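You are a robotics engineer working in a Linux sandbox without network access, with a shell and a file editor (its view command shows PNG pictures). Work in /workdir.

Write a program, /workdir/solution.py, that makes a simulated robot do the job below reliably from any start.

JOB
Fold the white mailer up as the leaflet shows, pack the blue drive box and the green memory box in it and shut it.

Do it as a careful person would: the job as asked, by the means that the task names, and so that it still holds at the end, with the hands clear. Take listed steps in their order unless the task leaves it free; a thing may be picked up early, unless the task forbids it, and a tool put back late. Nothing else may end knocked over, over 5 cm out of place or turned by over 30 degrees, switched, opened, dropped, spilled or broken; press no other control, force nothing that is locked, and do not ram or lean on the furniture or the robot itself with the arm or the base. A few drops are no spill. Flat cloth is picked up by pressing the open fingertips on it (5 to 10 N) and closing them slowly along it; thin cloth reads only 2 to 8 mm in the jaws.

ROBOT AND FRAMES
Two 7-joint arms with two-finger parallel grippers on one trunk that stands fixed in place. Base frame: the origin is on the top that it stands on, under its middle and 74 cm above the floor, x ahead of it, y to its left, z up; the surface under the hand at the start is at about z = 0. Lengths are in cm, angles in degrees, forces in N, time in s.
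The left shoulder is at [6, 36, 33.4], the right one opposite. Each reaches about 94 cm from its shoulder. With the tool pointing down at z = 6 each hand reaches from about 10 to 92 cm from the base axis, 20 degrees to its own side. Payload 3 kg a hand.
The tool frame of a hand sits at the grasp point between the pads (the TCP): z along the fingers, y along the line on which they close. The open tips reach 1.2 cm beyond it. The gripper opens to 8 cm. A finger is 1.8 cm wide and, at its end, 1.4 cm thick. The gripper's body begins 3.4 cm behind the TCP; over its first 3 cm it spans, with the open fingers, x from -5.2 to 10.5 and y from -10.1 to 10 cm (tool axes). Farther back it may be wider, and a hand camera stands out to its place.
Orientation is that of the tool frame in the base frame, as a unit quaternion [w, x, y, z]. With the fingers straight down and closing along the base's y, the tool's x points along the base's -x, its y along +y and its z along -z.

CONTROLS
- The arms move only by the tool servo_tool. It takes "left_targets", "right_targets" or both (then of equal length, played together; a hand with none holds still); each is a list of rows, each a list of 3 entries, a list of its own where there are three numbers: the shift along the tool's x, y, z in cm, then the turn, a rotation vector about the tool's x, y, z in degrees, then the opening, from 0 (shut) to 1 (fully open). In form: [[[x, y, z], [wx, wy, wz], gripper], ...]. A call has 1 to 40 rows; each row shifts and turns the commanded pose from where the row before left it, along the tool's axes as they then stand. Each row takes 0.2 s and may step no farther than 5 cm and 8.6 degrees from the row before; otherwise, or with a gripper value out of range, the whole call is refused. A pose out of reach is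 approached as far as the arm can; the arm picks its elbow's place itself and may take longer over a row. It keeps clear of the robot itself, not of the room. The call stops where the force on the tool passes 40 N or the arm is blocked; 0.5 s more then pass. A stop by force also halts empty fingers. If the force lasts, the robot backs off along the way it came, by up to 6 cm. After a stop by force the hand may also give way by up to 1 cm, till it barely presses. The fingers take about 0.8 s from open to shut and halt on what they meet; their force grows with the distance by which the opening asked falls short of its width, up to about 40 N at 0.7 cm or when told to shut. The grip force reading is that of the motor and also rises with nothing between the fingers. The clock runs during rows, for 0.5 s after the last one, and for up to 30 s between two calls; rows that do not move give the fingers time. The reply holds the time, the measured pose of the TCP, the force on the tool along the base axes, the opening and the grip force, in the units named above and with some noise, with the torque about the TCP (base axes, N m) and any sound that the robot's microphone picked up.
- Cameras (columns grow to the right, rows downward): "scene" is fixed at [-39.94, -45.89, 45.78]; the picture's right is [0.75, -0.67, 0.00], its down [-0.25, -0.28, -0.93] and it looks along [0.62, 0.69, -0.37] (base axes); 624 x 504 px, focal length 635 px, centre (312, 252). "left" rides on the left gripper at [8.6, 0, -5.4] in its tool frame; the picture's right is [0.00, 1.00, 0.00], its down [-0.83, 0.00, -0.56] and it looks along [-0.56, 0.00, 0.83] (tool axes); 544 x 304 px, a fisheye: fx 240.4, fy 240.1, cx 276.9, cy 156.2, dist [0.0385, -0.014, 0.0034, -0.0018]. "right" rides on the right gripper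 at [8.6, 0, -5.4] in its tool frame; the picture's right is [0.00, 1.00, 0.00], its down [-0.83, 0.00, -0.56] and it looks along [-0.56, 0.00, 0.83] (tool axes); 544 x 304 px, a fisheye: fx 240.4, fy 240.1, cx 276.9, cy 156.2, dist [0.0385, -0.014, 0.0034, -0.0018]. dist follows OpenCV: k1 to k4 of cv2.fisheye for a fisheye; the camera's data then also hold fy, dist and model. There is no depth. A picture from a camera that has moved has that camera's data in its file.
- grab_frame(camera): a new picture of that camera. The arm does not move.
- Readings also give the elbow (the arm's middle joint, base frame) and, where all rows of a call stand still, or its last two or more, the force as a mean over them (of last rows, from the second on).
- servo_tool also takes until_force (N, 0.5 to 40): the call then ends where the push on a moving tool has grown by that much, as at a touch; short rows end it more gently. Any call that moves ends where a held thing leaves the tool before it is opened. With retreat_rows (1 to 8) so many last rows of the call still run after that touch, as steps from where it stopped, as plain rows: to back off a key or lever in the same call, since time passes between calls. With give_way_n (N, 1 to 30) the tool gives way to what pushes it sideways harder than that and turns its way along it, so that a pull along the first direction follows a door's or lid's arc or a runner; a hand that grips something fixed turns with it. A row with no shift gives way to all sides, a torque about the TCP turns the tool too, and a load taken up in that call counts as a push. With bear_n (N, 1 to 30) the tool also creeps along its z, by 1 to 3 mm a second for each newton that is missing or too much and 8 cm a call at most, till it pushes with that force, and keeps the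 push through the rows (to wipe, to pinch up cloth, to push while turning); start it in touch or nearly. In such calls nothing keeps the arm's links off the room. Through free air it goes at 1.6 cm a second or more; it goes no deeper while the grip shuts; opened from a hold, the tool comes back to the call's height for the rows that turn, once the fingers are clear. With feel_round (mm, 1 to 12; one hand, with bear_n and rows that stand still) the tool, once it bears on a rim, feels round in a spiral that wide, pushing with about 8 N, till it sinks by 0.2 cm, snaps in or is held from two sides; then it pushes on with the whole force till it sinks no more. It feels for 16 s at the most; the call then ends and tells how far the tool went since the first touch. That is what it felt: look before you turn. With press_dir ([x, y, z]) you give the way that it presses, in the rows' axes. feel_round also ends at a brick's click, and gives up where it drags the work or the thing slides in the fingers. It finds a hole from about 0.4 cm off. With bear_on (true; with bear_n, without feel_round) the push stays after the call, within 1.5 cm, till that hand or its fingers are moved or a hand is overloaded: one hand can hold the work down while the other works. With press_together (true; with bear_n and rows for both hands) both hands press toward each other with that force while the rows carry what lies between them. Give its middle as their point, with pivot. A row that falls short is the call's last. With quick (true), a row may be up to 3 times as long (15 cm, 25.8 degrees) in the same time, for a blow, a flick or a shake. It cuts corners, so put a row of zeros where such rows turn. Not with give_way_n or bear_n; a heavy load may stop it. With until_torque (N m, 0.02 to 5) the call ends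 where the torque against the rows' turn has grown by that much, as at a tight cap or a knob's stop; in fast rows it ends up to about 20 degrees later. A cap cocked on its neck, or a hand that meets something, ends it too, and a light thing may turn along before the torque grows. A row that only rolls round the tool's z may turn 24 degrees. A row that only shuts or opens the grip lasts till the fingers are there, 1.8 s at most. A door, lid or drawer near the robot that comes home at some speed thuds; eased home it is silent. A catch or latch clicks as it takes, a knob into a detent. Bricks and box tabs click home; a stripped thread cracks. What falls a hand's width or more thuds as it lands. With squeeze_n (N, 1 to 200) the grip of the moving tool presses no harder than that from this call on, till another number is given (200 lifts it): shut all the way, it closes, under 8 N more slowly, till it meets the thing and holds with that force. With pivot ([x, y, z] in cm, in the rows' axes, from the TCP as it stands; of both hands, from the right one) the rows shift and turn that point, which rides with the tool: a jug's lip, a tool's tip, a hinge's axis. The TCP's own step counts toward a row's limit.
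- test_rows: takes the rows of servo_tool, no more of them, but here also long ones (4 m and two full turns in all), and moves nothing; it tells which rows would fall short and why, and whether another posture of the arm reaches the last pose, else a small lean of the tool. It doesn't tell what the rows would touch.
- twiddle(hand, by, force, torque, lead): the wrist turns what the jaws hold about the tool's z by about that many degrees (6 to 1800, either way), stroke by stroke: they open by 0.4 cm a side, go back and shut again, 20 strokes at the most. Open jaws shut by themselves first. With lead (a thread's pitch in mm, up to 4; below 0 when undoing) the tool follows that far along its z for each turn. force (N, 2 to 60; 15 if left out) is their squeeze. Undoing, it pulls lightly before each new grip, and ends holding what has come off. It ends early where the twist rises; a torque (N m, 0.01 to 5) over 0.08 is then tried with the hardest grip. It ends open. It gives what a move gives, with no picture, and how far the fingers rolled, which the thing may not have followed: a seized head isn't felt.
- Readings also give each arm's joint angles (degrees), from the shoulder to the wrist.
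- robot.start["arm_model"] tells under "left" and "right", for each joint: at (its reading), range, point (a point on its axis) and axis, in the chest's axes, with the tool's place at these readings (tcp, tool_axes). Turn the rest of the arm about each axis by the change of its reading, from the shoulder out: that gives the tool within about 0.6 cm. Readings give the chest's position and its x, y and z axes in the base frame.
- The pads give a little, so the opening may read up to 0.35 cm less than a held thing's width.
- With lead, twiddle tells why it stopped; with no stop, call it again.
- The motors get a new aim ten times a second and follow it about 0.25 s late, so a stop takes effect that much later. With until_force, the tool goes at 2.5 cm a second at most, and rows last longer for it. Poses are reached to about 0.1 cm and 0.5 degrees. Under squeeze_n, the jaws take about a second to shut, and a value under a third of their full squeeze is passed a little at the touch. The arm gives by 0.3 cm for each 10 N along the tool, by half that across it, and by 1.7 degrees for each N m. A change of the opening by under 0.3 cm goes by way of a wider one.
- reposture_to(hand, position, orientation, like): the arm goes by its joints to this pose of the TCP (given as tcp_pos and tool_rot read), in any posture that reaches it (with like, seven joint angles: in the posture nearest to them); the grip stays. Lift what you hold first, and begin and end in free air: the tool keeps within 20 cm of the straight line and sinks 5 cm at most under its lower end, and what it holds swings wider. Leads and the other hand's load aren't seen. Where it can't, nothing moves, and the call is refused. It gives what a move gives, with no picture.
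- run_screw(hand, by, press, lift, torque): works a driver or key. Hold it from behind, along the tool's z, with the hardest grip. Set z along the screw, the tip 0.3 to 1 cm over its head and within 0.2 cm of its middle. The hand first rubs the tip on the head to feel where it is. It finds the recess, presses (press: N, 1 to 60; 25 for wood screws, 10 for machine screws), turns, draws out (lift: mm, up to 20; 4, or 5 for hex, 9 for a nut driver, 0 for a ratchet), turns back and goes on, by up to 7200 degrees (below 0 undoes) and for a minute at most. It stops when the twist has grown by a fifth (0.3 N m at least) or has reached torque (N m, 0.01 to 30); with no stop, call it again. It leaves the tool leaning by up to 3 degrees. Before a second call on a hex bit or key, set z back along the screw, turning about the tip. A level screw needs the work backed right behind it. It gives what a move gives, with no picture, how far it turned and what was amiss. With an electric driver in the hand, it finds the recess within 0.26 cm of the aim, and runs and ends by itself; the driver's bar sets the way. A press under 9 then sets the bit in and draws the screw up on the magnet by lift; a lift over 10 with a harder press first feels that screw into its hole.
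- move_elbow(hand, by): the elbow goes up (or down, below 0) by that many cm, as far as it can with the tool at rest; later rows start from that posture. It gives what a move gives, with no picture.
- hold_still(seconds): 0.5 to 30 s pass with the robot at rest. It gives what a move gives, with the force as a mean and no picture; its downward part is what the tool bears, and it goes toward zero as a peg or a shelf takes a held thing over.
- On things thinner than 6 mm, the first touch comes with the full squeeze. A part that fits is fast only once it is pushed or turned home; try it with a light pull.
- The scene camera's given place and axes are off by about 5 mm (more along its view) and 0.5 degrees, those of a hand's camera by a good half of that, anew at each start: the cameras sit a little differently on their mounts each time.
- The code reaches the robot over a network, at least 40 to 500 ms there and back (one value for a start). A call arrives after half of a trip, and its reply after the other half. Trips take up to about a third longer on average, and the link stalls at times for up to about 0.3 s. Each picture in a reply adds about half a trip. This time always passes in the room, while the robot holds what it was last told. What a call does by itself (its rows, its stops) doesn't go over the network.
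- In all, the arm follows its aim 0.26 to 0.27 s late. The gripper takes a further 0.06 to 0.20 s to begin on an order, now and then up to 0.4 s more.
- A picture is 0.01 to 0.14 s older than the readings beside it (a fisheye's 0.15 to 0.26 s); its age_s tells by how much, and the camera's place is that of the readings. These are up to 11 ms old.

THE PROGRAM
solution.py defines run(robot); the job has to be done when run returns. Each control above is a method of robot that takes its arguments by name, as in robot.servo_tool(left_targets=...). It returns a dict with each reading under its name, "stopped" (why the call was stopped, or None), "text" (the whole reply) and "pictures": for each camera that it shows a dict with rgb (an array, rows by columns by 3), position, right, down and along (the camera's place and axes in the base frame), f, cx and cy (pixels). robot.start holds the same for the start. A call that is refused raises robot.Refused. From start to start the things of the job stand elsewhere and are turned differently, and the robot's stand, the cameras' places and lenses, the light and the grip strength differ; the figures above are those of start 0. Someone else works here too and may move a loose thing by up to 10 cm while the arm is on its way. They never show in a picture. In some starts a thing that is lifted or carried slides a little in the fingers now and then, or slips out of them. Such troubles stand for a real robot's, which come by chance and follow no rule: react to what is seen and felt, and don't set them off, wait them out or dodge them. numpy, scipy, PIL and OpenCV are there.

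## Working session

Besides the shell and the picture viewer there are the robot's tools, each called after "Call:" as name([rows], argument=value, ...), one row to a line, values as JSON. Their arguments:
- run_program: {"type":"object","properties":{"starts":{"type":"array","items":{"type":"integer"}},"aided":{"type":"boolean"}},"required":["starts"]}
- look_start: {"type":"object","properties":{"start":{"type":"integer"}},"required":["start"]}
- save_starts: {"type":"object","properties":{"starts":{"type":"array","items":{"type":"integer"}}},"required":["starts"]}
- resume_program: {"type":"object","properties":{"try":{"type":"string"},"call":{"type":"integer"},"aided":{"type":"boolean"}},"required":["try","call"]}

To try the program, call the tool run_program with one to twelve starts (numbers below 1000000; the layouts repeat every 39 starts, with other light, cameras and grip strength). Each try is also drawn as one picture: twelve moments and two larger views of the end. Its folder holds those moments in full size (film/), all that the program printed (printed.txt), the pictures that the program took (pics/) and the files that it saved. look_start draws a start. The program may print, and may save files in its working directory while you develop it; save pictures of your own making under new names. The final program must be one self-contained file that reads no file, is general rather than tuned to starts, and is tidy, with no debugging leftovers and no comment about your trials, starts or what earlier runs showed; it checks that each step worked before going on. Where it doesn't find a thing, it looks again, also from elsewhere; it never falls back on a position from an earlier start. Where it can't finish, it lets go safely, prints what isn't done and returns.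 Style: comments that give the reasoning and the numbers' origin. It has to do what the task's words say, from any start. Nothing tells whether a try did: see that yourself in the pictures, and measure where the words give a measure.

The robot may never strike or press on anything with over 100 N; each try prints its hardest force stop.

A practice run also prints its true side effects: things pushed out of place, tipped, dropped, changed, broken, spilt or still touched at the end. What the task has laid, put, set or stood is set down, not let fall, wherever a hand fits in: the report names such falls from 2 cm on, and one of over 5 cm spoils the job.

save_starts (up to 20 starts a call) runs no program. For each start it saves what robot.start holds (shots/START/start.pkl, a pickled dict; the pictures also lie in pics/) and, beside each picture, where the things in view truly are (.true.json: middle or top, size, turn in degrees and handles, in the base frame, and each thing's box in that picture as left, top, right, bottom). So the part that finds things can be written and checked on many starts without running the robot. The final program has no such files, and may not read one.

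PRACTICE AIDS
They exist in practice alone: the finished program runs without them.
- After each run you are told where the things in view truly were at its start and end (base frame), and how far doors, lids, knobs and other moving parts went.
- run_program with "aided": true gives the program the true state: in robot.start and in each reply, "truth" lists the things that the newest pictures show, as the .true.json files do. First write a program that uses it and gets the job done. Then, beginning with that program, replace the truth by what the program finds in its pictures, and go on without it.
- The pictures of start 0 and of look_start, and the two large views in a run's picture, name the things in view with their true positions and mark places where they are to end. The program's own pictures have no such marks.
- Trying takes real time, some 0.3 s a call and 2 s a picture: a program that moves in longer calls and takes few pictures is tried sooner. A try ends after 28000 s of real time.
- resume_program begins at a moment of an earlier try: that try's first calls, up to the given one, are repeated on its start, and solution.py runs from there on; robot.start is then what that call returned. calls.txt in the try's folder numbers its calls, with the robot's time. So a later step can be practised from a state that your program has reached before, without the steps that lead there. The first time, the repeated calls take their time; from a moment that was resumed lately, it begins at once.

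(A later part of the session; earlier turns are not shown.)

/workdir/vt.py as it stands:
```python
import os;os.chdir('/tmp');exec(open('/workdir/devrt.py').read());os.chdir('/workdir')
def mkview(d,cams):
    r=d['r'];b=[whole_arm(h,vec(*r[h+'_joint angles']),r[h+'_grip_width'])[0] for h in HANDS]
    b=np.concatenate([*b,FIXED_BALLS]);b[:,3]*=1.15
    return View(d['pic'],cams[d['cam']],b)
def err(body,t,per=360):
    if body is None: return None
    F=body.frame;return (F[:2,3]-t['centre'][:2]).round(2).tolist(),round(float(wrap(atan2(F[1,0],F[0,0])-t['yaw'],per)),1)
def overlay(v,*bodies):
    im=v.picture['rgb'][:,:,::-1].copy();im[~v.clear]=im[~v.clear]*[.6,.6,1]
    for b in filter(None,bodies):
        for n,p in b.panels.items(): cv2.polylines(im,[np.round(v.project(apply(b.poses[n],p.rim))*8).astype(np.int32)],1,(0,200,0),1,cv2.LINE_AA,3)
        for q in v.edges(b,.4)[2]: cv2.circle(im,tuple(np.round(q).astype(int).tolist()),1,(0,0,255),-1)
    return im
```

```bash
cd /workdir && ls && wc -l src/*.py && ls -d runs/* 2>/dev/null | tail -20; cat s2.py | head -120
```

```text
__pycache__
arms.py
brief.sh
build.sh
cam.py
dev.py
devrt.py
dry.sh
ed.py
final.py
full_dev.py
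good1.py
last.sh
lay.py
mk.sh
model.py
mont.py
pics
plan.py
pv.py
runs
s2.py
search.py
shots
solution.py
src
start0
t.py
t2.py
t3.py
t4.py
t5.py
view.py
vt.py
   110 src/a_head.py
    87 src/b_arm.py
    90 src/c_card.py
   183 src/d_plan.py
   148 src/e_rig.py
   331 src/f_see.py
   286 src/g_strokes.py
   244 src/h_bench.py
   305 src/i_move.py
   264 src/j_job.py
    14 src/k_run.py
  2062 total
runs/103_start34
runs/103_start35
runs/103_start36
runs/103_start37
runs/103_start38
runs/104_start1000
runs/104_start1001
runs/104_start1002
runs/104_start1003
runs/104_start1004
runs/104_start1005
runs/104_start1006
runs/104_start1007
runs/104_start1008
runs/104_start1009
runs/104_start1010
runs/104_start1011
runs/105_start1003
runs/105_start1004
runs/105_start1007
from vt import *
from plan import things
FA=(0,2,3,4,5,8,18,19,20,22,23,26,27,29,35,38)
def leafpts(s):
    t=things(s).get('mailer leaflet')
    if not t: return np.zeros((0,3))
    g=np.array([(x,-9.65+z*.51,z) for x in np.linspace(-21,21,22) for z in np.linspace(0,26.5,15)])
    return apply(on_table(*t['centre'][:2],t['yaw']),g)
LEAF=np.concatenate([leafpts(s) for s in FA]);BACK=np.array([(-5-z*.51,y,z) for y in range(-38,39,2) for z in range(0,27,2)])
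FX=dict(A=cKDTree(LEAF),B=cKDTree(BACK),AB=cKDTree(np.r_[LEAF,BACK]))
b=Bench(None)
def rate(fam,spot,angs,w,stroke,hold=None,full=False):
    b.fixed=FX[fam];S=[Body(BLANK,on_table(*spot),a) for a in angs];b.mailer=S[0]
    pts=np.concatenate([s.points() for s in S]);c=b.fixed.query(pts,distance_upper_bound=5)[0].min();up=pts[pts[:,2]>.6]
    if len(up): c=min(c,gap(np.insert(up,3,0,1),FIXED_BALLS))
    if c<1: return -9
    r=b.plan(S[0].frame,w,stroke,hold,S)[::4]
    return (round(c,1),*r) if full else round(float(max(min(r[0],c+.5),-8)),1)
def search(name,f,*ranges,top=6):
    t=time.time();R=sorted([(f(*p),*p) for p in product(*ranges)],key=lambda r:-r[0]);print(name,f'{time.time()-t:.0f}s',*[str(r).replace(' ','') for r in R[:top]]);return R
EB={('back ear',1):82,('back ear',-1):82};EF={('front ear',1):82,('front ear',-1):82}
def LK(s): return {('outer',s):90,('top',s):90,('inner',s):90}
BOX={**EB,**EF,**LK(1),**LK(-1),'back':84,'front':84};B45={**EB,'back':45};W45={**B45,**EF,'front':44};W90={**W45,'back':89,'front':89}
def ear(fam,spot,s,end,p,hp,hl,hx,st,hy=7.7):
    w='left' if s*sin(spot[2])>0 else 'right'
    return rate(fam,spot,st,w,fold_ear(s,end,0,p),bear_down(vec(-hx*s,hy*end,.3),attitude(-s,0,hl,hp)))
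def wall(fam,spot,w,s,end,p0,p1,st): return rate(fam,spot,[{**st,('back' if end>0 else 'front'):a} for a in(10,45,93)],w,fold_wall(s,end,0,p0,p1))
def parts(h,q,o):
    p,u,l=arm_balls(h,vec(*q));hb=hand_balls(p,8);O=whole_arm(OTHER[h],vec(*o),8)[0];f=lambda a,b:round(float(gap(a,b)[0]),1)
    print(p[0,:3,3],'post u/l/h',f(u,POST_BALLS),f(l,POST_BALLS),f(hb,POST_BALLS),'ped',f(l,FIXED_BALLS[-14:]),f(hb,FIXED_BALLS[-14:]),'self',f(l,u[:,:4]),f(hb,u[:,:4]),'other',f(u,O),f(l,O),f(hb,O),'hand-fore',f(hb[:,:16],l[:,:4]))
def states(run):
    f=open(glob.glob(f'runs/{run}/states.pkl')[0],'rb');o=[]
    try:
        while 1: o.append(pickle.load(f))
    except EOFError: return o
def job(run,n):
    j=Job(None);Dev.load(j,glob.glob(f'/workdir/runs/{run}/job{n}.pkl')[0]);return j
def why(j,h,q,bodies=None):
    p,u,l=arm_balls(h,q);R=j.room(whole_arm(OTHER[h],j.rest[OTHER[h]],8),bodies);W=np.concatenate([u,l,hand_balls(p)],1);f=lambda a:round(float(np.min(a)),1)
    return dict(joint=f(joint_room(q)),self=f(gap(W[:,11:],u[:,:4])),fix=f(gap(W[:,11:],FIXED_BALLS)),other=f(gap(W,R.other_arm)),leaf=f(R.distance(R.fixed,W)),work=f(R.distance(R.work,W[:,:19])))
def sdbox(p,c,h):
    q=np.abs(p-c)-h;return norm(np.maximum(q,0))+np.minimum(q.max(-1),0)
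def hand_sdf(p,w):
    "p in tool frame -> dict part: distances"
    x,y,z=p.T;ay=np.abs(y)-w/2
    o=np.interp(-z,[.5,1,1.5,2.3,3.5],[1.34,1.63,2.03,2.4,2.42]);i=np.interp(-z,[.6,.61,2.1],[0,.4,1.1]);hx=np.interp(-z,[.5,3],[.89,1.07])
    Z=0*z;S=lambda *a:np.stack([Z+v for v in a],1)
    return dict(fin=sdbox(S(x,ay,z),S(0,(o+i)/2,-1.14),S(hx,(o-i)/2,2.36)),
      body=sdbox(p,vec(0,0,-7.2),S(np.interp(-z,[3.4,4.8,10],[1.7,1.95,2.8]),np.interp(-z,[3.4,4.8,10],[9.3,10.1,10.3]),3.75)),
      black=sdbox(p,vec(-3.6,0,-6),vec(1.6,1.6,1.6)),cam=norm(p-(9.1,0,-6.4))-2,wrist=np.maximum(np.hypot(x,y)-4.6,z+10))
def hgap(way,body,skip=(),top=3,only=None):
    I=inverse(way.pose);R=[]
    for n,p in body.panels.items():
        for k,d in hand_sdf(apply(I@body.poses[n],p.points),way.opening).items():
            if (k,short(n)) not in skip and (only is None or k in only): R.append((round(float(d.min()-p.half),2),k,short(n)))
    return sorted(R)[:top]
def MB(**k):
    N={short(n):n for n in BLANK};N['B']='back';return Body(BLANK,np.eye(4),BOX|{N[a]:v for a,v in k.items()})
def tr(run,a,b_,hs=HANDS):
    "hands in the mailer frame (of the last look) for calls a..b"
    d=glob.glob(f'runs/{run}')[0];jn=max(n for n in (int(os.path.basename(f)[3:-4]) for f in glob.glob(d+'/job*.pkl')) if n<=a)
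    j=Job(None);Dev.load(j,f'{d}/job{jn}.pkl');I=inverse(j.mailer.frame);f=open(d+'/states.pkl','rb');R=Rig.__new__(Rig)
    try:
      while 1:
        R.reading=r=pickle.load(f)
        if a<=r['n']<=b_: print(re.sub(r' +',' ',' '.join([str(r['n'])]+[f"{h[0]}{(I@R.pose(h)@shift(0,0,TIP))[:3,3]} F{(R.force(h)@I[:3,:3].T).round().astype(int)} w{R.width(h):.1f}/{r[h+'_grip_force']:.0f}" for h in hs if R.pose(h)[2,3]<28])),(r['stopped'] or '')[:18])
    except EOFError: pass
def mapim(j,extra=()):
    im=np.full(GRID.shape,40,np.uint8);im[j.table]=(60,60,160);im[j.free]=(200,200,200);im[j.zone]=im[j.zone]*(1,.8,.6)
    for c,b_ in j.boxes.items(): im[footprint(b_.points(),0)]=(255,0,0) if c=='blue' else (0,160,0)
    im[footprint(j.mailer.points(),0)]=255;im=cv2.resize(im,None,fx=4,fy=4,interpolation=0);P=lambda x,y:(int((y+75.5)*4),int((x+30.5)*4))
    for y in(36,-36):
        for r in(10,24,30): cv2.circle(im,P(6,y),r*4,(0,0,0))
    cv2.circle(im,P(0,0),20,(0,0,0))
    for x,y,c in extra: cv2.circle(im,P(x,y),2,c,-1)
    return im[::-1,::-1]
def views(j,run,ns):
    o=[]
    for n in ns:
        v=mkview(pickle.load(open(f'runs/{run}/pic{n:03d}.pkl','rb')),j.cameras);v.clear&=sample(np.float32(j.free),(v.ground-GRID[0,0])[...,1::-1])>.9;o.append(v.classify())
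    return o
```

```bash
cd /workdir && cat src/i_move.py
```

```text
# ---------------------------------------------------------------- moving the work

MIDDLE, MEAN_RADIUS = vec(0, 5.5, 0), 13  # of the blank's area, which decide how it slides


def spot_of(frame):
    return vec(frame[0, 3], frame[1, 3], atan2(frame[1, 0], frame[0, 0]))


def way_to(frame, spot):
    """From a frame on the table to a spot (x, y, yaw), turning the short way."""
    way = spot - spot_of(frame)
    return vec(way[0], way[1], wrap(way[2]))


def frames_along(frame, spots):
    frames = [frame]
    for spot in spots:
        start, way = spot_of(frames[-1]), way_to(frames[-1], spot)
        count = int(max(norm(way[:2]) / 4, abs(way[2]) / 12)) + 1
        frames += [on_table(*start + way * k / count) for k in range(1, count + 1)]
    return frames


def slide(point, move):
    """How the flat blank moves when this point of it is taken along by a fingertip."""
    motion = np.eye(4)
    for _ in range(10):
        lever = motion[:3, :3] @ (point - MIDDLE)
        angle = np.degrees(np.cross(lever, move / 10)[2] / (MEAN_RADIUS ** 2 + lever @ lever))
        motion = shift(*move / 10) @ motion @ shift(*point) @ rz(angle) @ shift(*-point)
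    return motion


def flights(hand, start, end):
    """Ways for a load from one pose to another, on arcs round the shoulder.  (reposture_to often
    refuses a loaded hand, and would swing the load high and wide.)"""
    def polar(pose, point=(0, 0, 0)):
        x, y, z = apply(pose, point) - foot
        return np.hypot(x, y), atan2(y, x), z

    foot, wrist = SHOULDER * MIRROR[hand] * (1, 1, 0), (0, 0, -HAND_LENGTH)
    rotation = step_between(start, end)[1]
    long_way = -np.copysign(360, start[2, :3] @ rotation)
    for rise, bulge, spin in product((2, 8, 18), (0, -5, 5, -10), (0, long_way)):
        ways = []
        for t, (radius, bearing, z) in zip(np.linspace(0, 1, 11), np.linspace(polar(start), polar(end), 11)):
            pose = rz(spin * t) @ start @ turn(rotation * t)
            radius += bulge * sin(180 * t)
            pose[:3, 3] = foot + (radius * cos(bearing), radius * sin(bearing), z + rise * sin(180 * t))
            # Close to the shoulder the hand leans, so that its wrist stays 31 cm out.
            lean = np.clip(3 * (31 - polar(pose, wrist)[0]), 0, 45 * abs(sin(180 * t)))
            pose[:3, :3] = (rz(bearing) @ ry(lean) @ rz(-bearing) @ pose)[:3, :3]
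            ways.append(Way(pose, 0, 2))
        yield ways


class Transfer(NamedTuple):
    """A plan for taking a box, carrying it and putting it down."""
    rating: float
    taking: Plan
    flight: list
    putting: Plan


class Mover(Bench):
    """Brings the mailer and the boxes to other places."""

    def table_round(self, frame, points):
        """How much bare table there is round these points."""
        return distance_from(~self.free)[footprint(apply(frame, points), 0)].min() - 0.7

    def is_on_table(self, frame, points):
        return self.table_round(frame, points) > 0.5

    def room_for(self, mailer):
        """Free space round the mailer.  Flat card slides under the robot's feet."""
        points = mailer.points()
        raised = np.insert(points[points[:, 2] > 0.8], 3, 0, 1)
        return min(self.fixed.query(points, distance_upper_bound=5)[0].min(),
                   gap(raised, FIXED_BALLS) if len(raised) else 5)

    def slides(self, spot):
        """Ways to bring the flat blank nearer to the spot: its motion, and strokes that make it."""
        frame = self.mailer.frame
        for x, y in [(0, y) for y in (-8, -3, 1, 3.5, 5.5, 8, 11, 15, 20, 24)] + [
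                (x, y) for x in (-6, 6) for y in (3, 5.5, 8)] + [(-15, 2), (15, 2)]:
            point = vec(x, y, CARD)
            move = apply(inverse(frame) @ on_table(*spot), point) - point
            if self.is_on_table(frame, [point, point + 1.2 * move]):
                yield slide(point, move), [drag(point, rz(yaw) @ attitude(1, 0, lean, 15), move)
                                           for lean in (14, -14, 32, -32) for yaw in range(0, 360, 90)]
        angle = np.clip(way_to(frame, spot)[2], -30, 30)
        s = np.copysign(1, angle)
        for point, push in (((18, -4.9 * s), (0, s)), ((-18, 4.9 * s), (0, -s)),
                            ((7.15 * s, 23.8), (-s, 0)), ((12.55 * s, 17.5), (-s, 0))):
            # Pushed on a far edge, it turns about a point on the other side of its middle.
            point, push = vec(*point, 0), vec(*push, 0)
            lever = np.cross(push, np.cross(point - MIDDLE, push))
            pivot = shift(*MIDDLE - lever * MEAN_RADIUS ** 2 / (lever @ lever))
            motions = [pivot @ rz(a) @ inverse(pivot) for a in np.linspace(0, angle, 5)]
            path = [point - 2.2 * push] + [apply(motion, point - 1.1 * push) for motion in motions]
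            heading = atan2(push[1], push[0]) + angle / 2
            if abs(angle) > 4 and self.is_on_table(frame, path):
                yield motions[-1], [shove(path, rz(heading) @ attitude(1, swivel, 6, 3))
                                    for swivel in (0, 180)]

    def slide_plans(self, spot):
        def rest_of_way(option):
            way = way_to(frame @ option[0], spot)
            return norm(way[:2]) + 3 * abs(way[2])  # a shift is more easily made than a turn

        frame = self.mailer.frame
        least_room = min(self.room_for(self.mailer), self.room_for(self.mailer.at(on_table(*spot))), 1) - 0.3
        for motion, strokes in sorted(self.slides(spot), key=rest_of_way):
            if (rest_of_way([motion]) < rest_of_way([np.eye(4)]) - 0.4
                    and self.room_for(self.mailer.at(frame @ motion)) > least_room):
                plan = best_of(self.plan(frame, hand, stroke) for stroke in strokes for hand in HANDS)
                yield plan.rating, plan, frames_along(frame, [spot_of(frame @ motion)])

    def carry_plans(self, spot):
        frame, angles = self.mailer.frame, self.mailer.angles
        frames, detour = frames_along(frame, [spot]), vec(0, 0, 0)
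        for k in range(1, len(frames) - 1):  # bend the way round whatever stands near it
            detour = max((detour + (x, y, 0) for x, y in product(range(-2, 3), repeat=2)),
                         key=lambda d: min(self.room_for(self.mailer.at(shift(*d) @ frames[k])), 2.5)
                         - norm(d) / 20)
            frames[k] = shift(*detour) @ frames[k]
        if angles["inner", 1] > 45:
            grips = [take_front(-2.5 * np.copysign(1, side * lean), attitude(side, 0, lean), angles["front"])
                     for lean in (0, 15, -15) for side in (1, -1)]
            grips += [take_side(side, 8) for side in (1, -1)
                      if angles["inner", side] > 45 > angles["wing", side]]
        else:
            grips = [take_ear(side, end, angles[wall], pitch, swivel)
                     for pitch, swivel, (wall, end), side in product(
                         (20, 0, -20), (-90, 90), (("front", -1), ("back", 1)), (1, -1))
                     if angles[wall + " ear", side] > 70
                     and (pitch >= 0 or wall == "front" or angles["back"] < 10)]
        for share in (1, 0.7, 0.4):
            part = frames[:max(round(share * len(frames)), 2)]
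            plan = best_of(self.plan(frame, hand, carry(grip, inverse(frame) @ part[1:]))
                           for grip in grips for hand in HANDS)
            yield plan.rating, plan, part

    def plan_move(self, spot):
        """One stroke that brings the mailer nearer to the spot, and the frames it goes through."""
        has_handle = any(self.mailer.angles["back ear", side] > 70 for side in (1, -1))
        best = best_of((self.carry_plans if has_handle else self.slide_plans)(spot), enough=1)
        if best[0] < -0.5:
            raise Mishap("no hand has room to move the mailer")
        return best[1:]

    # ------------------------------------------------------------ the two boxes

    def search_box(self, colour):
        x, y, _ = self.boxes[colour].frame[:3, 3]
        if not (self.spot_box(colour, [self.view_over(x, y, 13)], 16)
                or any(self.spot_box(colour, self.survey(), 100) for _ in range(3))):
            raise Unfinished("finding the %s box" % colour)

    def is_on_edge(self, colour):
        return self.boxes[colour].panels is ON_EDGE[colour]

    def bystanders(self, colour, mailer):
        """What a hand that handles this box has to keep clear of; flat card is no hindrance."""
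        bodies = [mailer] + [box for name, box in self.boxes.items() if name != colour]
        points = np.concatenate([POST_BALLS[:1, :3]] + [body.points() for body in bodies])
        return Room(self.fixed, points[points[:, 2] > 0.7], np.zeros(0))

    def plan_beside(self, room, frame, hand, stroke):
        """A plan for a stroke on which the hand touches nothing of this room."""
        free = room.round_hand(poses_of(frame, stroke), max(way.opening for way in stroke)) + 1
        plan = self.plan(frame, hand, stroke) if free > 1 else Plan(-np.inf)
        return plan._replace(rating=min(plan.rating, free))

    def pick_plans(self, frame, room, tilts, least=1):
        """A box close under a shoulder is out of that arm's reach unless the hand is tilted."""
        hands = sorted(HANDS, key=lambda hand: -SIDE[hand] * frame[1, 3])
        for hand, tilt, half_turn in product(hands, tilts, (0, 180)):
            along = 2.5 * sin(tilt) * cos(half_turn)
            plan = self.plan_beside(room, frame, hand, pick(along, rz(half_turn) @ ry(180 + tilt)))
            if plan.rating > least:
                yield plan

    def transfer_plans(self, colour, taking, putting, mailer):
        """Ways to join two plans.  A box may slip, so it had better stay over the bare table."""
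        def strays(flight):
            return sum(not self.is_on_table(way.pose, [(0, 0, 0)]) for way in flight)

        hand, room = taking.hand, self.bystanders(colour, mailer)
        before, after = poses_of(taking.frame, taking.stroke), poses_of(putting.frame, putting.stroke)
        load = apply(inverse(taking.stroke[3].pose), list(product((-4, -1.3, 1.3, 4), (-1.2, 1.2), [0.8])))
        for flight in sorted(flights(hand, before[-1], after[0]), key=strays):
            poses = poses_of(np.eye(4), flight[1:-1])
            free = room.round_hand(poses, BOX_SIZE[colour][1], np.insert(load, 3, 1.3, 1)) + 0.8
            if free > 1:
                tracks, ratings = self.tracks(hand, before + poses + after, [mailer])
                for track, rating in zip(tracks[:1], ratings):
                    rating = min(rating, free, 0.8 + 2 / (1 + strays(flight)))
                    yield Transfer(rating, taking._replace(starts={hand: track[0]}), flight, putting)

    def holds(self, hand, colour):
        return abs(self.rig.width(hand) + 0.2 - BOX_SIZE[colour][1]) < 0.6

    def transfer(self, colour, plan):
        _, taking, flight, putting = plan
        hand, planned = taking.hand, taking.frame
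        self.rig.play(hand, [self.rig.aim[hand]._replace(opening=8)])
        self.take_places(taking)
        if not self.spot_box(colour, [self.snap(hand)], 6):
            raise Mishap("the box is no longer where it was")
        x, y, yaw = spot_of(inverse(planned) @ self.boxes[colour].frame)
        if np.hypot(x, y) > 2 or abs(wrap(yaw, 180)) > 10 or self.is_on_edge(colour):
            raise Mishap("the box has been moved")
        origin = planned @ on_table(x, y, wrap(yaw, 180))
        self.rig.perform(hand, origin, taking.stroke)
        try:
            for leg in (flight[1:4], flight[4:7], flight[7:], []):
                if not self.holds(hand, colour):
                    raise Mishap("the box is not in the jaws")
                self.rig.play(hand, leg)
                self.boxes[colour] = self.boxes[colour].at(shift(*self.rig.pose(hand)[:2, 3], 0))
            self.rig.perform(hand, putting.frame, putting.stroke)
            self.boxes[colour] = self.boxes[colour].at(putting.frame)
        except Mishap:
            if self.holds(hand, colour):  # it is put back rather than let fall
                flown = np.argmin([norm((way.pose - self.rig.pose(hand))[:2, 3]) for way in flight])
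                self.rig.play(hand, flight[flown::-1])
                self.rig.perform(hand, origin, put(taking.stroke[3].pose, BOX_SIZE[colour][1], 3.5))
                self.boxes[colour] = self.boxes[colour].at(origin)
            raise

    def taken_cells(self, colour):
        taken = ~self.free | footprint(POST_BALLS[:1], 6) | footprint(FIXED_BALLS[len(POST_BALLS):], 10)
        for name, box in self.boxes.items():
            taken |= footprint(box.points(), 5) & (name != colour)
        return taken

    def draw_out(self, colour):
        """Drag a box into the open from where no hand can grip it.  One on its edge falls flat."""
        seemed_on_edge = self.is_on_edge(colour)
        self.search_box(colour)
        if seemed_on_edge and not self.is_on_edge(colour):  # a slanting view can deceive
            return
        box = self.boxes[colour]
        top = apply(box.frame, (0, 0, 2 * box.panels["box"].half))
        taken = self.taken_cells(colour) | footprint(self.mailer.points(), 0)

        def hindrance(move):
            """It should end 32 cm from the shoulders, and a hand's breadth from other things."""
            swept = np.concatenate([box.points() + move * t for t in (0.4, 0.7, 1)])
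            reach = min(norm((top + move - SHOULDER * MIRROR[hand])[:2]) for hand in HANDS)
            return (np.sum(taken & footprint(swept, 0)) + max(32 - reach, 0) + norm(move) / 10
                    + max(13 - self.fixed.query(top + move)[0], 0)
                    + 10 * self.is_on_edge(colour) * abs(unit(move) @ box.frame[:3, 0]))

        def plan_drag(move):
            strokes = (drag(top, rz(yaw) @ attitude(1, 0, lean, 4), move)
                       for lean in (30, -30, 48, -48, 12) for yaw in range(0, 360, 30))
            plan = best_of(self.plan_beside(room, np.eye(4), hand, stroke)
                           for stroke in strokes for hand in HANDS)
            return plan.rating, plan, move

        room = self.bystanders(colour, self.mailer)
        moves = [length * vec(cos(a), sin(a), 0) for length in (6, 10, 14) for a in range(-105, 106, 15)]
        _, plan, move = best_of(map(plan_drag, sorted(moves, key=hindrance)[:12]), 1)[:3]
        self.carry_out(plan or Plan(-np.inf))
        self.boxes[colour] = box.at(shift(*move) @ box.frame)
        self.search_box(colour)

    def waiting_places(self, colour, hand, zone):
        """Frames on free table within this hand's reach and outside the zone, the best first."""
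        box, taken = self.boxes[colour], self.taken_cells(colour)
        reach = norm((GRID - SHOULDER * MIRROR[hand])[..., :2])
        # A plain posture reaches no nearer than 30 cm, and the way to the mailer should be short.
        score = np.minimum(distance_from(zone), 6) + np.minimum(distance_from(taken), 7) / 3
        score -= norm(GRID - (33, 20 * SIDE[hand], 0)) / 20 + np.clip((31.5 - reach) / 2, 0, 3)
        score[(distance_from(taken) < 4) | (reach < 22) | (reach > 75) | (GRID[..., 0] < 5)] = 0
        while score.max() > 0.5:
            x, y, _ = best = GRID.reshape(-1, 3)[score.argmax()]
            score[norm(GRID - best) < 5] = 0
            for frame in (on_table(x, y, yaw) for yaw in range(0, 360, 45)):
                if not np.any(footprint(box.at(frame).points(), 1) & (zone | taken)):
                    yield frame

    def set_aside(self, colour, zone):
        """Put a box where it is out of the way and easily taken, or at least drag it nearer."""
        def plans(taking):
            stroke = put(taking.stroke[3].pose, BOX_SIZE[colour][1], 3.5)
            for frame in islice(self.waiting_places(colour, taking.hand, zone), 24):
                putting = self.plan_beside(room, frame, taking.hand, stroke)
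                if putting.rating > 1.5 and any(self.pick_plans(frame, room, (0,), 2)):
                    yield from islice(self.transfer_plans(colour, taking, putting, self.mailer), 6)

        room = self.bystanders(colour, self.mailer)
        takings = self.pick_plans(self.boxes[colour].frame, room, (0, 15, -15, 30, -30, 42, -42))
        plan = best_of((plan for taking in takings for plan in plans(taking)), 1.3)
        if plan.rating < 0.5 or self.is_on_edge(colour):
            return self.draw_out(colour)
        self.transfer(colour, plan)
        if not self.spot_box(colour, [self.snap(plan.taking.hand)], 6):
            raise Mishap("the box is not where it was put")
```

```bash
cd /workdir && cat src/g_strokes.py src/e_rig.py
```

```text
# ---------------------------------------------------------------- strokes
# All are given in the mailer's frame.  A crease that is held at an angle for some seconds
# springs back to about 0.65 of it less 8 degrees, so flaps are bent well past their place.

TIP = 1.22              # from the TCP to the end of the fingers
PALM = 3.45             # from the TCP back to the hand's body
FINGER = (0.89, 1.34)   # half the width of a fingertip, and its thickness
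DWELL = 20              # rows, 4 s


def attitude(side, swivel=0, lean=0, pitch=0):
    """Fingers down.  With no swivel the camera faces that side and the jaws close along y; with
    -90 it faces the front.  Lean tips the wrist to that side, pitch to the front."""
    return rx(pitch) @ ry(side * lean) @ rz(90 + side * (90 + swivel)) @ ry(180)


def tips(point, lead, rotation, opening, *manner, **named):
    """The waypoint with the fingertips at the point: their middle along the axes where lead is 0,
    and their outermost corner along those where it is 1 or -1."""
    extent = np.abs(rotation[:3, :2]) @ (FINGER[0], FINGER[1] + opening / 2)
    pose = shift(*(point - extent * lead)) @ rotation @ shift(0, 0, -TIP)
    return Way(pose, opening, *manner, **named)


def carried(way, motion, stride=1.5):
    return way._replace(pose=motion @ way.pose, stride=stride, force=0, grips=False)


def gripping(stroke):
    return stroke + [stroke[-1]._replace(grips=True)]


def bear_down(point, rotation, opening=0.4, force=21):
    """Press on the card.  The rotation has to be askew, for tips that lie flat catch and jerk."""
    def at(height, *manner):
        return tips(point + vec(0, 0, height), (0, 0, -1), rotation, opening, *manner)

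    return [at(4), at(0.6, 1), at(-force / 33, 0.15, force)]


def drag(point, rotation, move):
    """Shift the flat blank with a corner of a fingertip; it follows by about 85 per cent."""
    stroke = bear_down(point, rotation, force=10)
    motion = shift(*move / 0.85)
    return stroke + [carried(stroke[-1], motion, 0.6), carried(stroke[0], motion)]


def shove(points, rotation):
    """Push the flat blank by an edge, with a corner of the fingertips gliding on the table."""
    stroke = bear_down(points[0], rotation, force=5)
    glide = [carried(stroke[-1], shift(*point - points[0]), 0.4) for point in points[1:]]
    return stroke + glide + [carried(glide[-1], shift(0, 0, 4))]


def pry(side, crease, length, y, rotation, angle):
    """Raise a flap that lies flat: no finger gets under it, so it is pushed on its cut edge and
    taken up by friction, on an arc a little tighter than its own."""
    def at(out, height, *manner):
        return tips((side * (crease + out), y, height), (-side, 0, -1), rotation, 0, *manner)

    stroke = [at(length + 0.8, 4), at(length + 0.6, 0.5, 1), at(length + 0.6, -0.18, 0.1, 6),
              at(length - 0.33, -0.18, 0.1, 15)]
    for a in np.linspace(0, angle, 7)[1:]:
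        radius = length - 0.35 + a / 300
        stroke.append(at(radius * cos(a), radius * sin(a) - 0.25 * cos(a), 0.6))
    return stroke


def fold_ear(side, end, angle, pitch):
    """Bend an ear of the flat back (end 1) or front wall (-1) to 140, so that it stays at 82."""
    def at(out, height, lean=0):
        rotation = attitude(side, 0, lean, pitch)
        return tips((side * (8.5 + out), 7.7 * end, height), (-side, 0, -1), rotation, 0, 0.8)

    if angle < 16:
        stroke = pry(side, 8.5, 4.85, 7.7 * end, attitude(side, 0, -5, pitch), 58)
        stroke += [at(3.4, 4.5, -5), at(5, 3.1, -5)]
    else:
        stroke = [at(5.5, 6, -5)]
    # Now that the edge is off the table, the tip gets under it.
    stroke += [at(out, height, -2) for out, height in (
        (5.3, 1.5), (5.2, 0.4), (4.6, 0.4), (4, 1.3), (3.3, 2.1), (2, 2.9))]
    stroke += [at(3.8 * cos(a), 3.8 * sin(a)) for a in (90, 110, 130, 140)]
    return stroke + stroke[-1:] * DWELL + [at(-2, 4), at(1, 6)]


def ear_grip(side, end, angle, pitch, opening, rise=0, stride=0.8, swivel=-90):
    """The jaws across an ear that stands on its wall, with the wall at this angle."""
    along, off = 2.3, 3.9  # the ear's outer corner, which stays highest as the wall rises
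    y = end * (5.4 + along * cos(angle) - off * sin(angle))
    z = CARD / 2 + along * sin(angle) + off * cos(angle) + rise
    x = side * (8.9 if opening > 3 else 8.5)  # a free ear leans outward
    return Way(shift(x, y, z) @ attitude(side, swivel, 0, pitch) @ shift(0, 0, -0.3), opening, stride)


def take_ear(side, end, angle, pitch, swivel=-90):
    return gripping([ear_grip(side, end, angle, pitch, opening, rise, 1, swivel)
                     for opening, rise in ((4.8, 4), (4.8, 0), (2.4, 0), (0, 0), (0, 0))])


def fold_wall(side, end, angle, first, last):
    """Bend a wall to 93 by its ear, so that it stays at about 45.  The hand turns with it from
    the first to the last pitch; for the rest the ear swivels between the pads."""
    stroke = take_ear(side, end, angle, first)
    turned = min(angle + abs(last - first), 80)
    stroke += [ear_grip(side, end, angle + (turned - angle) * t, first + (last - first) * t, 0, -0.2 * t)
               for t in (0.2, 0.4, 0.6, 0.8, 1)]
    stroke += [ear_grip(side, end, a, last, 0, -0.35, 0.3) for a in ((turned + 93) / 2, 93)]
    stroke += stroke[-1:] * DWELL
    # A wall that is let snap back loses some of its fold.
    stroke += [ear_grip(side, end, 92 - a, last - end * a, 0) for a in (10, 20, 30, 42)]
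    return stroke + [ear_grip(side, end, 50, last - end * 42, 4, rise, 1.5) for rise in (0, 0, 0, 5)]


def take_front(x, rotation, angle):
    """The jaws across the upright front wall, 2 cm deep."""
    wall = shift(x, -5.4, 0) @ rx(90 - angle)
    return gripping([carried(tips((0, 0, z), (0, 0, 0), rotation, opening), wall)
                     for z, opening in ((8.5, 3.2), (4.1, 3.2), (4.1, 0), (4.1, 0))])


def take_side(side, pitch):
    """The jaws across a locked side, not so hard that they draw its tabs."""
    return [tips((8.5 * side, -1, z), (0, 0, 0), attitude(side, -90, 0, pitch), opening, 1.5, squeeze=14)
            for z, opening in [(8.5, 3.4), (3.8, 3.4)] + [(3.8, 0)] * 6]


def hold_front(side, angle):
    """Hold the mailer down by this end of its front wall, leaning out of the other hand's way."""
    hold = take_front(6.2 * side, attitude(side, 0, 17), angle)
    return hold + [carried(hold[-1], shift(0, 0, -0.3), 0.1)._replace(force=10)]


def carry(grip, motions):
    """Take the mailer along by a grip, and let go of it."""
    return (grip + [carried(grip[-1], motion) for motion in motions]
            + [carried(grip[k], motions[-1]) for k in (1, 1, 1, 0)])


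def hold_walls(side, back, front):
    """With the hand lying level, set one finger on each ear of this side and close the jaws:
    friction draws both walls upright, and the mailer is held down."""
    def finger(angle):
        """Where a finger's lower inner edge is.  It rests on the ear's corner, and from 58 degrees
        on with its outer edge on the bevel next to that."""
        along, off, inset = (3.95, 4.85, 0.25) if angle < 58.5 else (4.52, 3.92, FINGER[1])
        return 5.4 + along * cos(angle) - off * sin(angle) - inset, along * sin(angle) + off * cos(angle)

    def at(back, front, rise, front_lift, *manner):
        (y, z), (front_y, front_z) = finger(back), finger(front)
        opening = min(y + front_y, 8)
        pose = shift(7.9 * side, y, z + rise) @ attitude(side, 180, 78, atan2(z - front_z - front_lift, 8.5))
        return Way(pose @ shift(FINGER[0], -np.sign(pose[1, 1]) * opening / 2, -TIP), opening, *manner)

    # The ears' corners lie farther apart than the jaws open, so the back one is drawn in first.
    drawn = next(a for a in np.arange(back, 180, 0.5) if finger(a)[0] + finger(front)[0] <= 8)
    stroke = [at(back, front, 2.7, 1.2), at(back, front, 0.5, 1.2, 0.6), at(back, front, -0.3, 1.2, 0.15, 12)]
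    stroke += [at(a, front, -0.3, 1.2, 0.15) for a in np.linspace(back, drawn, 4)[1:]]
    stroke += [at(drawn, front, -0.3, 0, 0.15), at(drawn, front, -0.5, 0, 0.15, 20)]
    stroke += [at(*angles, -0.5, 0, 0.15) for angles in np.linspace((drawn, front), (90, 90), 17)[1:]]
    return stroke + [at(90, 90, -0.55, 0, 0.15, 20)]


def lift_side(side):
    """Raise a side's whole strip, straight; pushed lower down, it would bend at the wrong crease."""
    stroke = pry(side, 8.83, 12.1, -0.3, attitude(side, -90, -10, 3), 64)
    return stroke + stroke[-1:] * DWELL + [carried(stroke[-1], shift(x * side, 0, z))
                                           for x, z in ((3, -0.7), (6, -3), (8, 0))]


def roll_side(side, outer, top):
    """Stand a lifted side up, roll it over the ears and press its tabs into their slots.  `outer`
    and `top` are the angles that its first two creases have."""
    def at(x, z, opening, lean, *manner, **named):
        rotation = attitude(side, -90, lean)
        return tips((side * x, -0.3, z), (-side, 0, -1), rotation, opening, *manner, **named)

    if top < 35:
        stroke = [at(22.5, 8, 0, -12), at(21.5, 2.6, 0, -12)]
        stroke += [at(9 + 12 * cos(a), 12 * sin(a) - 1.2, 0, max(0.3 * (a - 100), -12), 1)
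                   for a in (19, 30, 40, 50, 60, 70, 80, 90)]
        # Over the ears' edges, 6 cm up; the jaws open so that the other finger comes down outside.
        stroke += [at(8.83 + 4.8 * cos(a), 6.15 + 4.8 * sin(a), (a - 90) / 17.6, 0, 0.7)
                   for a in (105, 120, 135, 150, 165, 178)]
    else:  # it was rolled before and may have sprung back, so the hand leans as it does
        crease = shift(8.83 * side, 0, CARD / 2)
        leans = [crease @ ry(side * (90 - a)) @ inverse(crease) for a in np.linspace(outer, 90, 5)]
        stroke = [carried(at(3.9, 11, 5, 0), leans[0])]
        stroke += [carried(at(3.9, 5, 5, 0), lean, 0.7) for lean in leans]
    stroke += [at(3.9, 5, 5, 0, 0.5), at(3.7, 4, 4.2, 0, 0.5), at(3.7, 2.3, 4.2, 0, 0.5)]
    # A hard pinch, rising, scrapes the tabs over the bottom.  A light one then keeps them over
    # their slots while the palm presses them in, and with none they go fully home.
    lock = [at(5.1, 2.3, 2.5, 0)] * 3 + [at(6.8, 2.3, 0, 0)] + [at(7.16, 2.4, 0, 0, 0.2)] * 6
    lock += [at(6.56, 2.3, 1.2, 0)] * 2 + [at(7.16, 2.3, 0, 0, squeeze=10)] * 7
    lock += [at(7.16, 1.4, 0, 0, 0.15, 22, squeeze=10)]
    stroke += lock + [way._replace(spare=True) for way in lock] * 2
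    stroke += [at(6.56, 1.4, 1.2, 0)] * 3 + [at(6.56, 1.3, 1.2, 0, 0.15, 24)]
    return stroke + [at(5.66, z, 3, 0, 1.5) for z in (2.3, 2.3, 2.3, 8.5)]


def hold_side(side):
    """Hold the mailer down by the top of a locked side; a level hand is out of the lid's way."""
    return bear_down(vec(8.28 * side, 0, 6.2), attitude(side, 180, 82), 7.2, 19)


def fold_wing(side, lean):
    """Bend a wing of the upright lid to 150, so that it stays square.  One finger of the open hand
    pushes it: it begins low and far out and rubs toward the crease, else the lid would bend
    instead.  Half way the hand swivels, so that its body passes in front of the tuck flap."""
    def at(x, y, swivel=0, pitch=15, z=10.5, stride=0.6):
        pose = shift(side * x, y, z) @ attitude(side, swivel - 90, lean, pitch)
        return Way(pose @ shift(0, np.sign(side * pose[0, 1]) * (4 + FINGER[1] / 2), -TIP), 8, stride)

    stroke = [at(15.2, 8.6, 0, -4, 11.8), at(12.7, 8.7, 0, -4, stride=1), at(12.7, 7.2, 0, -4),
              at(12.3, 5.3, 15, -2), at(11.7, 4.1, 38, 4), at(10.9, 3.5, 45, 9), at(9.5, 3, 45),
              at(8.4, 2.9, 32), at(7.4, 3, 14), at(6.2, 3.3), at(5, 4.35)]
    stroke += stroke[-1:] * DWELL
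    return stroke + [at(6.1, 3.1), at(7.8, 2), at(10, 2), at(12, 0.7, z=13.8, stride=2)]


def fold_tuck(side, lean, lid):
    """Pinch the tuck flap from above and turn it about its crease; `lid` is the lid's pose."""
    def at(angle, off, opening, stride=1):
        crease = lid @ shift(2 * side, 21.75, CARD / 2) @ rx(angle - 90)
        return carried(tips((0, 0, off), (0, 0, 0), attitude(side, 0, lean), opening), crease, stride)

    stroke = gripping([at(0, 8, 5), at(0, 2.4, 5), at(0, 2.4, 0), at(0, 2.4, 0)])
    stroke += [at(angle, 2.4, 0) for angle in range(10, 51, 10)]
    stroke += stroke[-1:] * DWELL + [at(angle, 2.4, 0) for angle in (38, 26)]
    return stroke + [at(26, 2.4, 5)] * 3 + [at(26, 8, 5)]


def square_tuck(side, lean, tuck):
    """Bend the tuck flap to 100 by the palm on its edge; `tuck` is its pose."""
    def palm(y, z, stride):
        pose = shift(2 * side, y + 1, z + 0.27 + 1.7 * sin(lean)) @ attitude(side, 0, lean, 15)
        return Way(pose @ shift(0, 0, PALM), 8, stride)

    _, y, z = apply(tuck, (0, 26.95, CARD / 2))
    stroke = [palm(y, z + 7, 2), palm(y, z + 0.5, 1), palm(y, z - 0.5, 0.2), palm(1.4, 15.9, 0.3)]
    return stroke + stroke[-1:] * DWELL + [palm(1.6, 19, 0.4)]


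def shut_lid(side, lean):
    """One finger bears on the lid and the other draws the tuck flap in, like thumb and forefinger.
    The flap keeps some of its spring, so that its rub on the front wall holds the lid down."""
    def at(slope, along, opening, stride=0.5):
        """The back finger's edge on the lid, this far from its crease."""
        point = 2 * side, 5.8 - along * cos(slope), 6.15 + along * sin(slope)
        way = tips(point, (0, 0, -1), attitude(side, 0, lean, 1), opening)
        return carried(way, shift(0, -opening / 2, -0.13), stride)

    stroke = [at(100, 14, 8, 1)] + [at(slope, 9, 8, 1) for slope in range(100, 39, -10)] + [at(32, 9.2, 8)]
    stroke += [at(32, 9.2, 6.1)] * 2 + [at(33, 4.8, 6.1, 0.4), at(28, 4.5, 6.1, 0.2), at(18, 4.5, 6.1, 0.2)]
    stroke += [at(12, 7, 6.1, 0.4), at(3, 8.5, 6.1, 0.4), at(-0.5, 8.5, 6.1, 0.2)]
    return stroke + stroke[-1:] * DWELL + [at(10, 8.5, 6.1, 0.2), at(45, 12, 6.1, 1)]


def pick(along, rotation):
    """Take a box across its width; in the box's own frame."""
    return [tips((along, 0, z), (0, 0, -1), rotation, opening, stride) for z, opening, stride in (
        (8, 8, 2.5), (2.5, 8, 2.5), (0.5, 8, 0.5), (0.5, 0, 1), (0.5, 0, 1), (4, 0, 1))]


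def put(grip, width, height, away=(0, 0, 1)):
    """Set down a box held by this grip, coming from `away`; in the frame where it is to lie."""
    def at(distance, opening, stride):
        return Way(shift(*vec(*away) * distance) @ grip, opening, stride)

    return [at(height, 0, 1), at(1.2, 0, 1), at(0.1, 0, 0.3),
            *[at(0.1, width + 0.7, 1)] * 4, at(8, width + 0.7, 1.5)]


def pack(colour):
    """Ways to put a box into the mailer.  The hand's body is twice as wide as the mailer is deep,
    so only the short green box can be laid on the bottom, from front to back.  The blue one
    goes across it, with the hand pitched to pass between the lid and the front wall."""
    if colour == "green":
        grips = [tips((0, 0.3, z), (0, 0, 0), attitude(1, -90, 0, pitch), 0)
                 for pitch, z in ((8, 1.95), (16, 2.3))]
    else:
        grips = [tips((0, 0.5, 4.15), (0, 0, 0), attitude(side, swivel, 0, 26), 0)
                 for swivel in (-24, 156) for side in (1, -1)]
    return [put(grip.pose, BOX_SIZE[colour][1], 8, (0, -0.2, 1)) for grip in grips]


# ---------------------------------------------------------------- driving the robot

class Mishap(Exception):
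    """A move was stopped, or did not feel as it should; the step is tried again."""


class Way(NamedTuple):
    """A waypoint.  A stroke is a list of them that begins in free air."""
    pose: np.ndarray
    opening: float
    stride: float = 2.5  # cm a row on the way there, which sets the speed
    force: float = 0     # push by which the waypoint is felt for, along the way there
    squeeze: float = 200
    grips: bool = False  # whether the jaws have to hold something by now
    spare: bool = False  # left out once two tabs have clicked home


class Rig:
    """The robot's controls in terms of base-frame poses."""

    def __init__(self, robot):
        self.robot, self.reading = robot, robot.start
        self.aim = {hand: Way(self.pose(hand), min(self.width(hand), 8)) for hand in HANDS}
        self.clicks, self.most_squeeze = 0, 200

    def pose(self, hand):
        pose = shift(*self.reading[hand + "_tcp_pos"])
        pose[:3, :3] = Rotation.from_quat(np.roll(self.reading[hand + "_tool_rot"], -1)).as_matrix()
        return pose

    def joints(self, hand):
        return vec(*self.reading[hand + "_joint angles"])

    def force(self, hand):
        return vec(*self.reading[hand + "_contact_force"])

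    def width(self, hand):
        return max(self.reading[hand + "_grip_width"], 0)

    def balls(self, hand):
        return whole_arm(hand, self.joints(hand), self.width(hand))[0]

    def call(self, control, **arguments):
        try:
            self.reading = getattr(self.robot, control)(**arguments)
        except self.robot.Refused as refusal:
            raise Mishap(str(refusal)) from None
        self.clicks += self.reading["text"].count("click")
        if max(self.reading[hand + "_grip_force"] for hand in HANDS) > 37:
            self.most_squeeze = 30  # on card, so strong a grip would set off the 40 N stop

    def take_aim(self, *hands):
        for hand in hands:
            self.aim[hand] = self.aim[hand]._replace(pose=self.pose(hand))

    def steps(self, hand, ways):
        """The ways cut up into rows, each of which may turn by 8.6 degrees at most."""
        steps = [self.aim[hand]]
        for way in ways:
            poses = line(steps[-1].pose, way.pose, way.stride + 1e-6, min(8, 2 + 4 * way.stride))
            steps += [way._replace(pose=pose) for pose in poses]
        return steps[1:]

    def play(self, hand, ways):
        steps, jerks = self.steps(hand, ways), 0
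        while steps:
            part = list(takewhile(lambda way: way.squeeze == steps[0].squeeze, steps[:40]))
            rows = [[*np.array(step_between(a.pose, b.pose)).tolist(), float(b.opening) / 8]
                    for a, b in zip([self.aim[hand]] + part, part)]
            self.call("servo_tool", squeeze_n=min(part[0].squeeze, self.most_squeeze),
                      **{hand + "_targets": rows})
            text, other_aim = self.reading["text"], self.aim[OTHER[hand]]
            stop = re.search(r"stopped in row (\d+)", text)
            part = part[:max(int(stop[1]), 1)] if stop else part
            self.aim[hand], steps = part[-1], steps[len(part):]
            if self.reading["stopped"]:
                self.take_aim(*HANDS)  # a stop makes both hands aim at where they are
                # Card that slips jerks the hand just to its limit, while a collision passes it,
                # and card that gives way in the jaws counts as having left them.  After those the
                # move goes on; a real loss shows in the opening, which the carrier checks.
                jerks += 1 if "limit at 40 N" in text else 0 if "left the tool" in text else 3
                if jerks > 2:
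                    raise Mishap(self.reading["stopped"])
                self.play(OTHER[hand], [other_aim._replace(stride=0.2)])
            elif "out of reach" in text:
                self.take_aim(hand)
                if norm(step_between(self.pose(hand), part[-1].pose)[0]) > 1.5:
                    raise Mishap("a pose was out of reach")
            steps = self.steps(hand, steps)

    def nudge(self, hand, move, stride=1):
        aim = self.aim[hand]
        self.play(hand, [aim._replace(pose=shift(*move) @ aim.pose, stride=stride)])

    def feel(self, hand, direction, force):
        """Go on or back till the hand pushes with this force, and tell by how much."""
        start, gone, pushes = self.aim[hand].pose, 0, []
        for _ in range(8):
            pushes.append(-self.force(hand) @ direction)
            missing = force - pushes[-1]
            if -5 < missing < 1.5 + 0.1 * force or gone > 0.8:
                break
            # The arm gives by 0.3 cm for 10 N, but it sticks and slips; so once it has pushed
            # too hard, it goes by half steps.
            step = missing / (33 if max(pushes) < force else 66)
            self.nudge(hand, direction * min(step, 0.4), 0.1)
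            gone = (self.aim[hand].pose - start)[:3, 3] @ direction
        if max(pushes) < 0.4 * force:
            raise Mishap("the %s hand met nothing where it should" % hand)
        return direction * gone

    def perform(self, hand, frame, stroke):
        """Play a stroke that is given in this frame.  What is felt shifts the rest of it."""
        # The first opening gets a row of its own, which lasts till the fingers are there.
        ways = [Way(frame @ stroke[0].pose, self.aim[hand].opening, squeeze=stroke[0].squeeze)]
        felt, clicks = vec(0, 0, 0), self.clicks
        for before, way in zip(stroke[:1] + stroke, stroke):
            if way.spare and self.clicks >= clicks + 2:
                continue
            felt *= not way.spare
            ways.append(way._replace(pose=shift(*felt) @ frame @ way.pose))
            if way.force or way.grips:
                self.play(hand, ways)
                ways = []
            if way.force:
                felt += self.feel(hand, unit((frame @ (way.pose - before.pose))[:3, 3]), way.force)
            if way.grips and self.width(hand) < 0.1:
                raise Mishap("the %s hand closed on nothing" % hand)
        self.play(hand, ways)

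    def reposture(self, hand, joints):
        """Move the joints straight to this posture, unless that is refused."""
        pose = chain(hand, joints)[0][0]
        turned = np.roll(Rotation.from_matrix(pose[:3, :3]).as_quat(), 1)
        try:
            self.call("reposture_to", hand=hand, position=pose[:3, 3].tolist(),
                      orientation=turned.tolist(), like=joints.tolist())
        except Mishap:
            return False
        self.take_aim(hand)
        if self.reading["stopped"]:
            raise Mishap(self.reading["stopped"])
        return True

    def picture(self, camera):
        return self.robot.grab_frame(camera=camera)["pictures"][camera]
```

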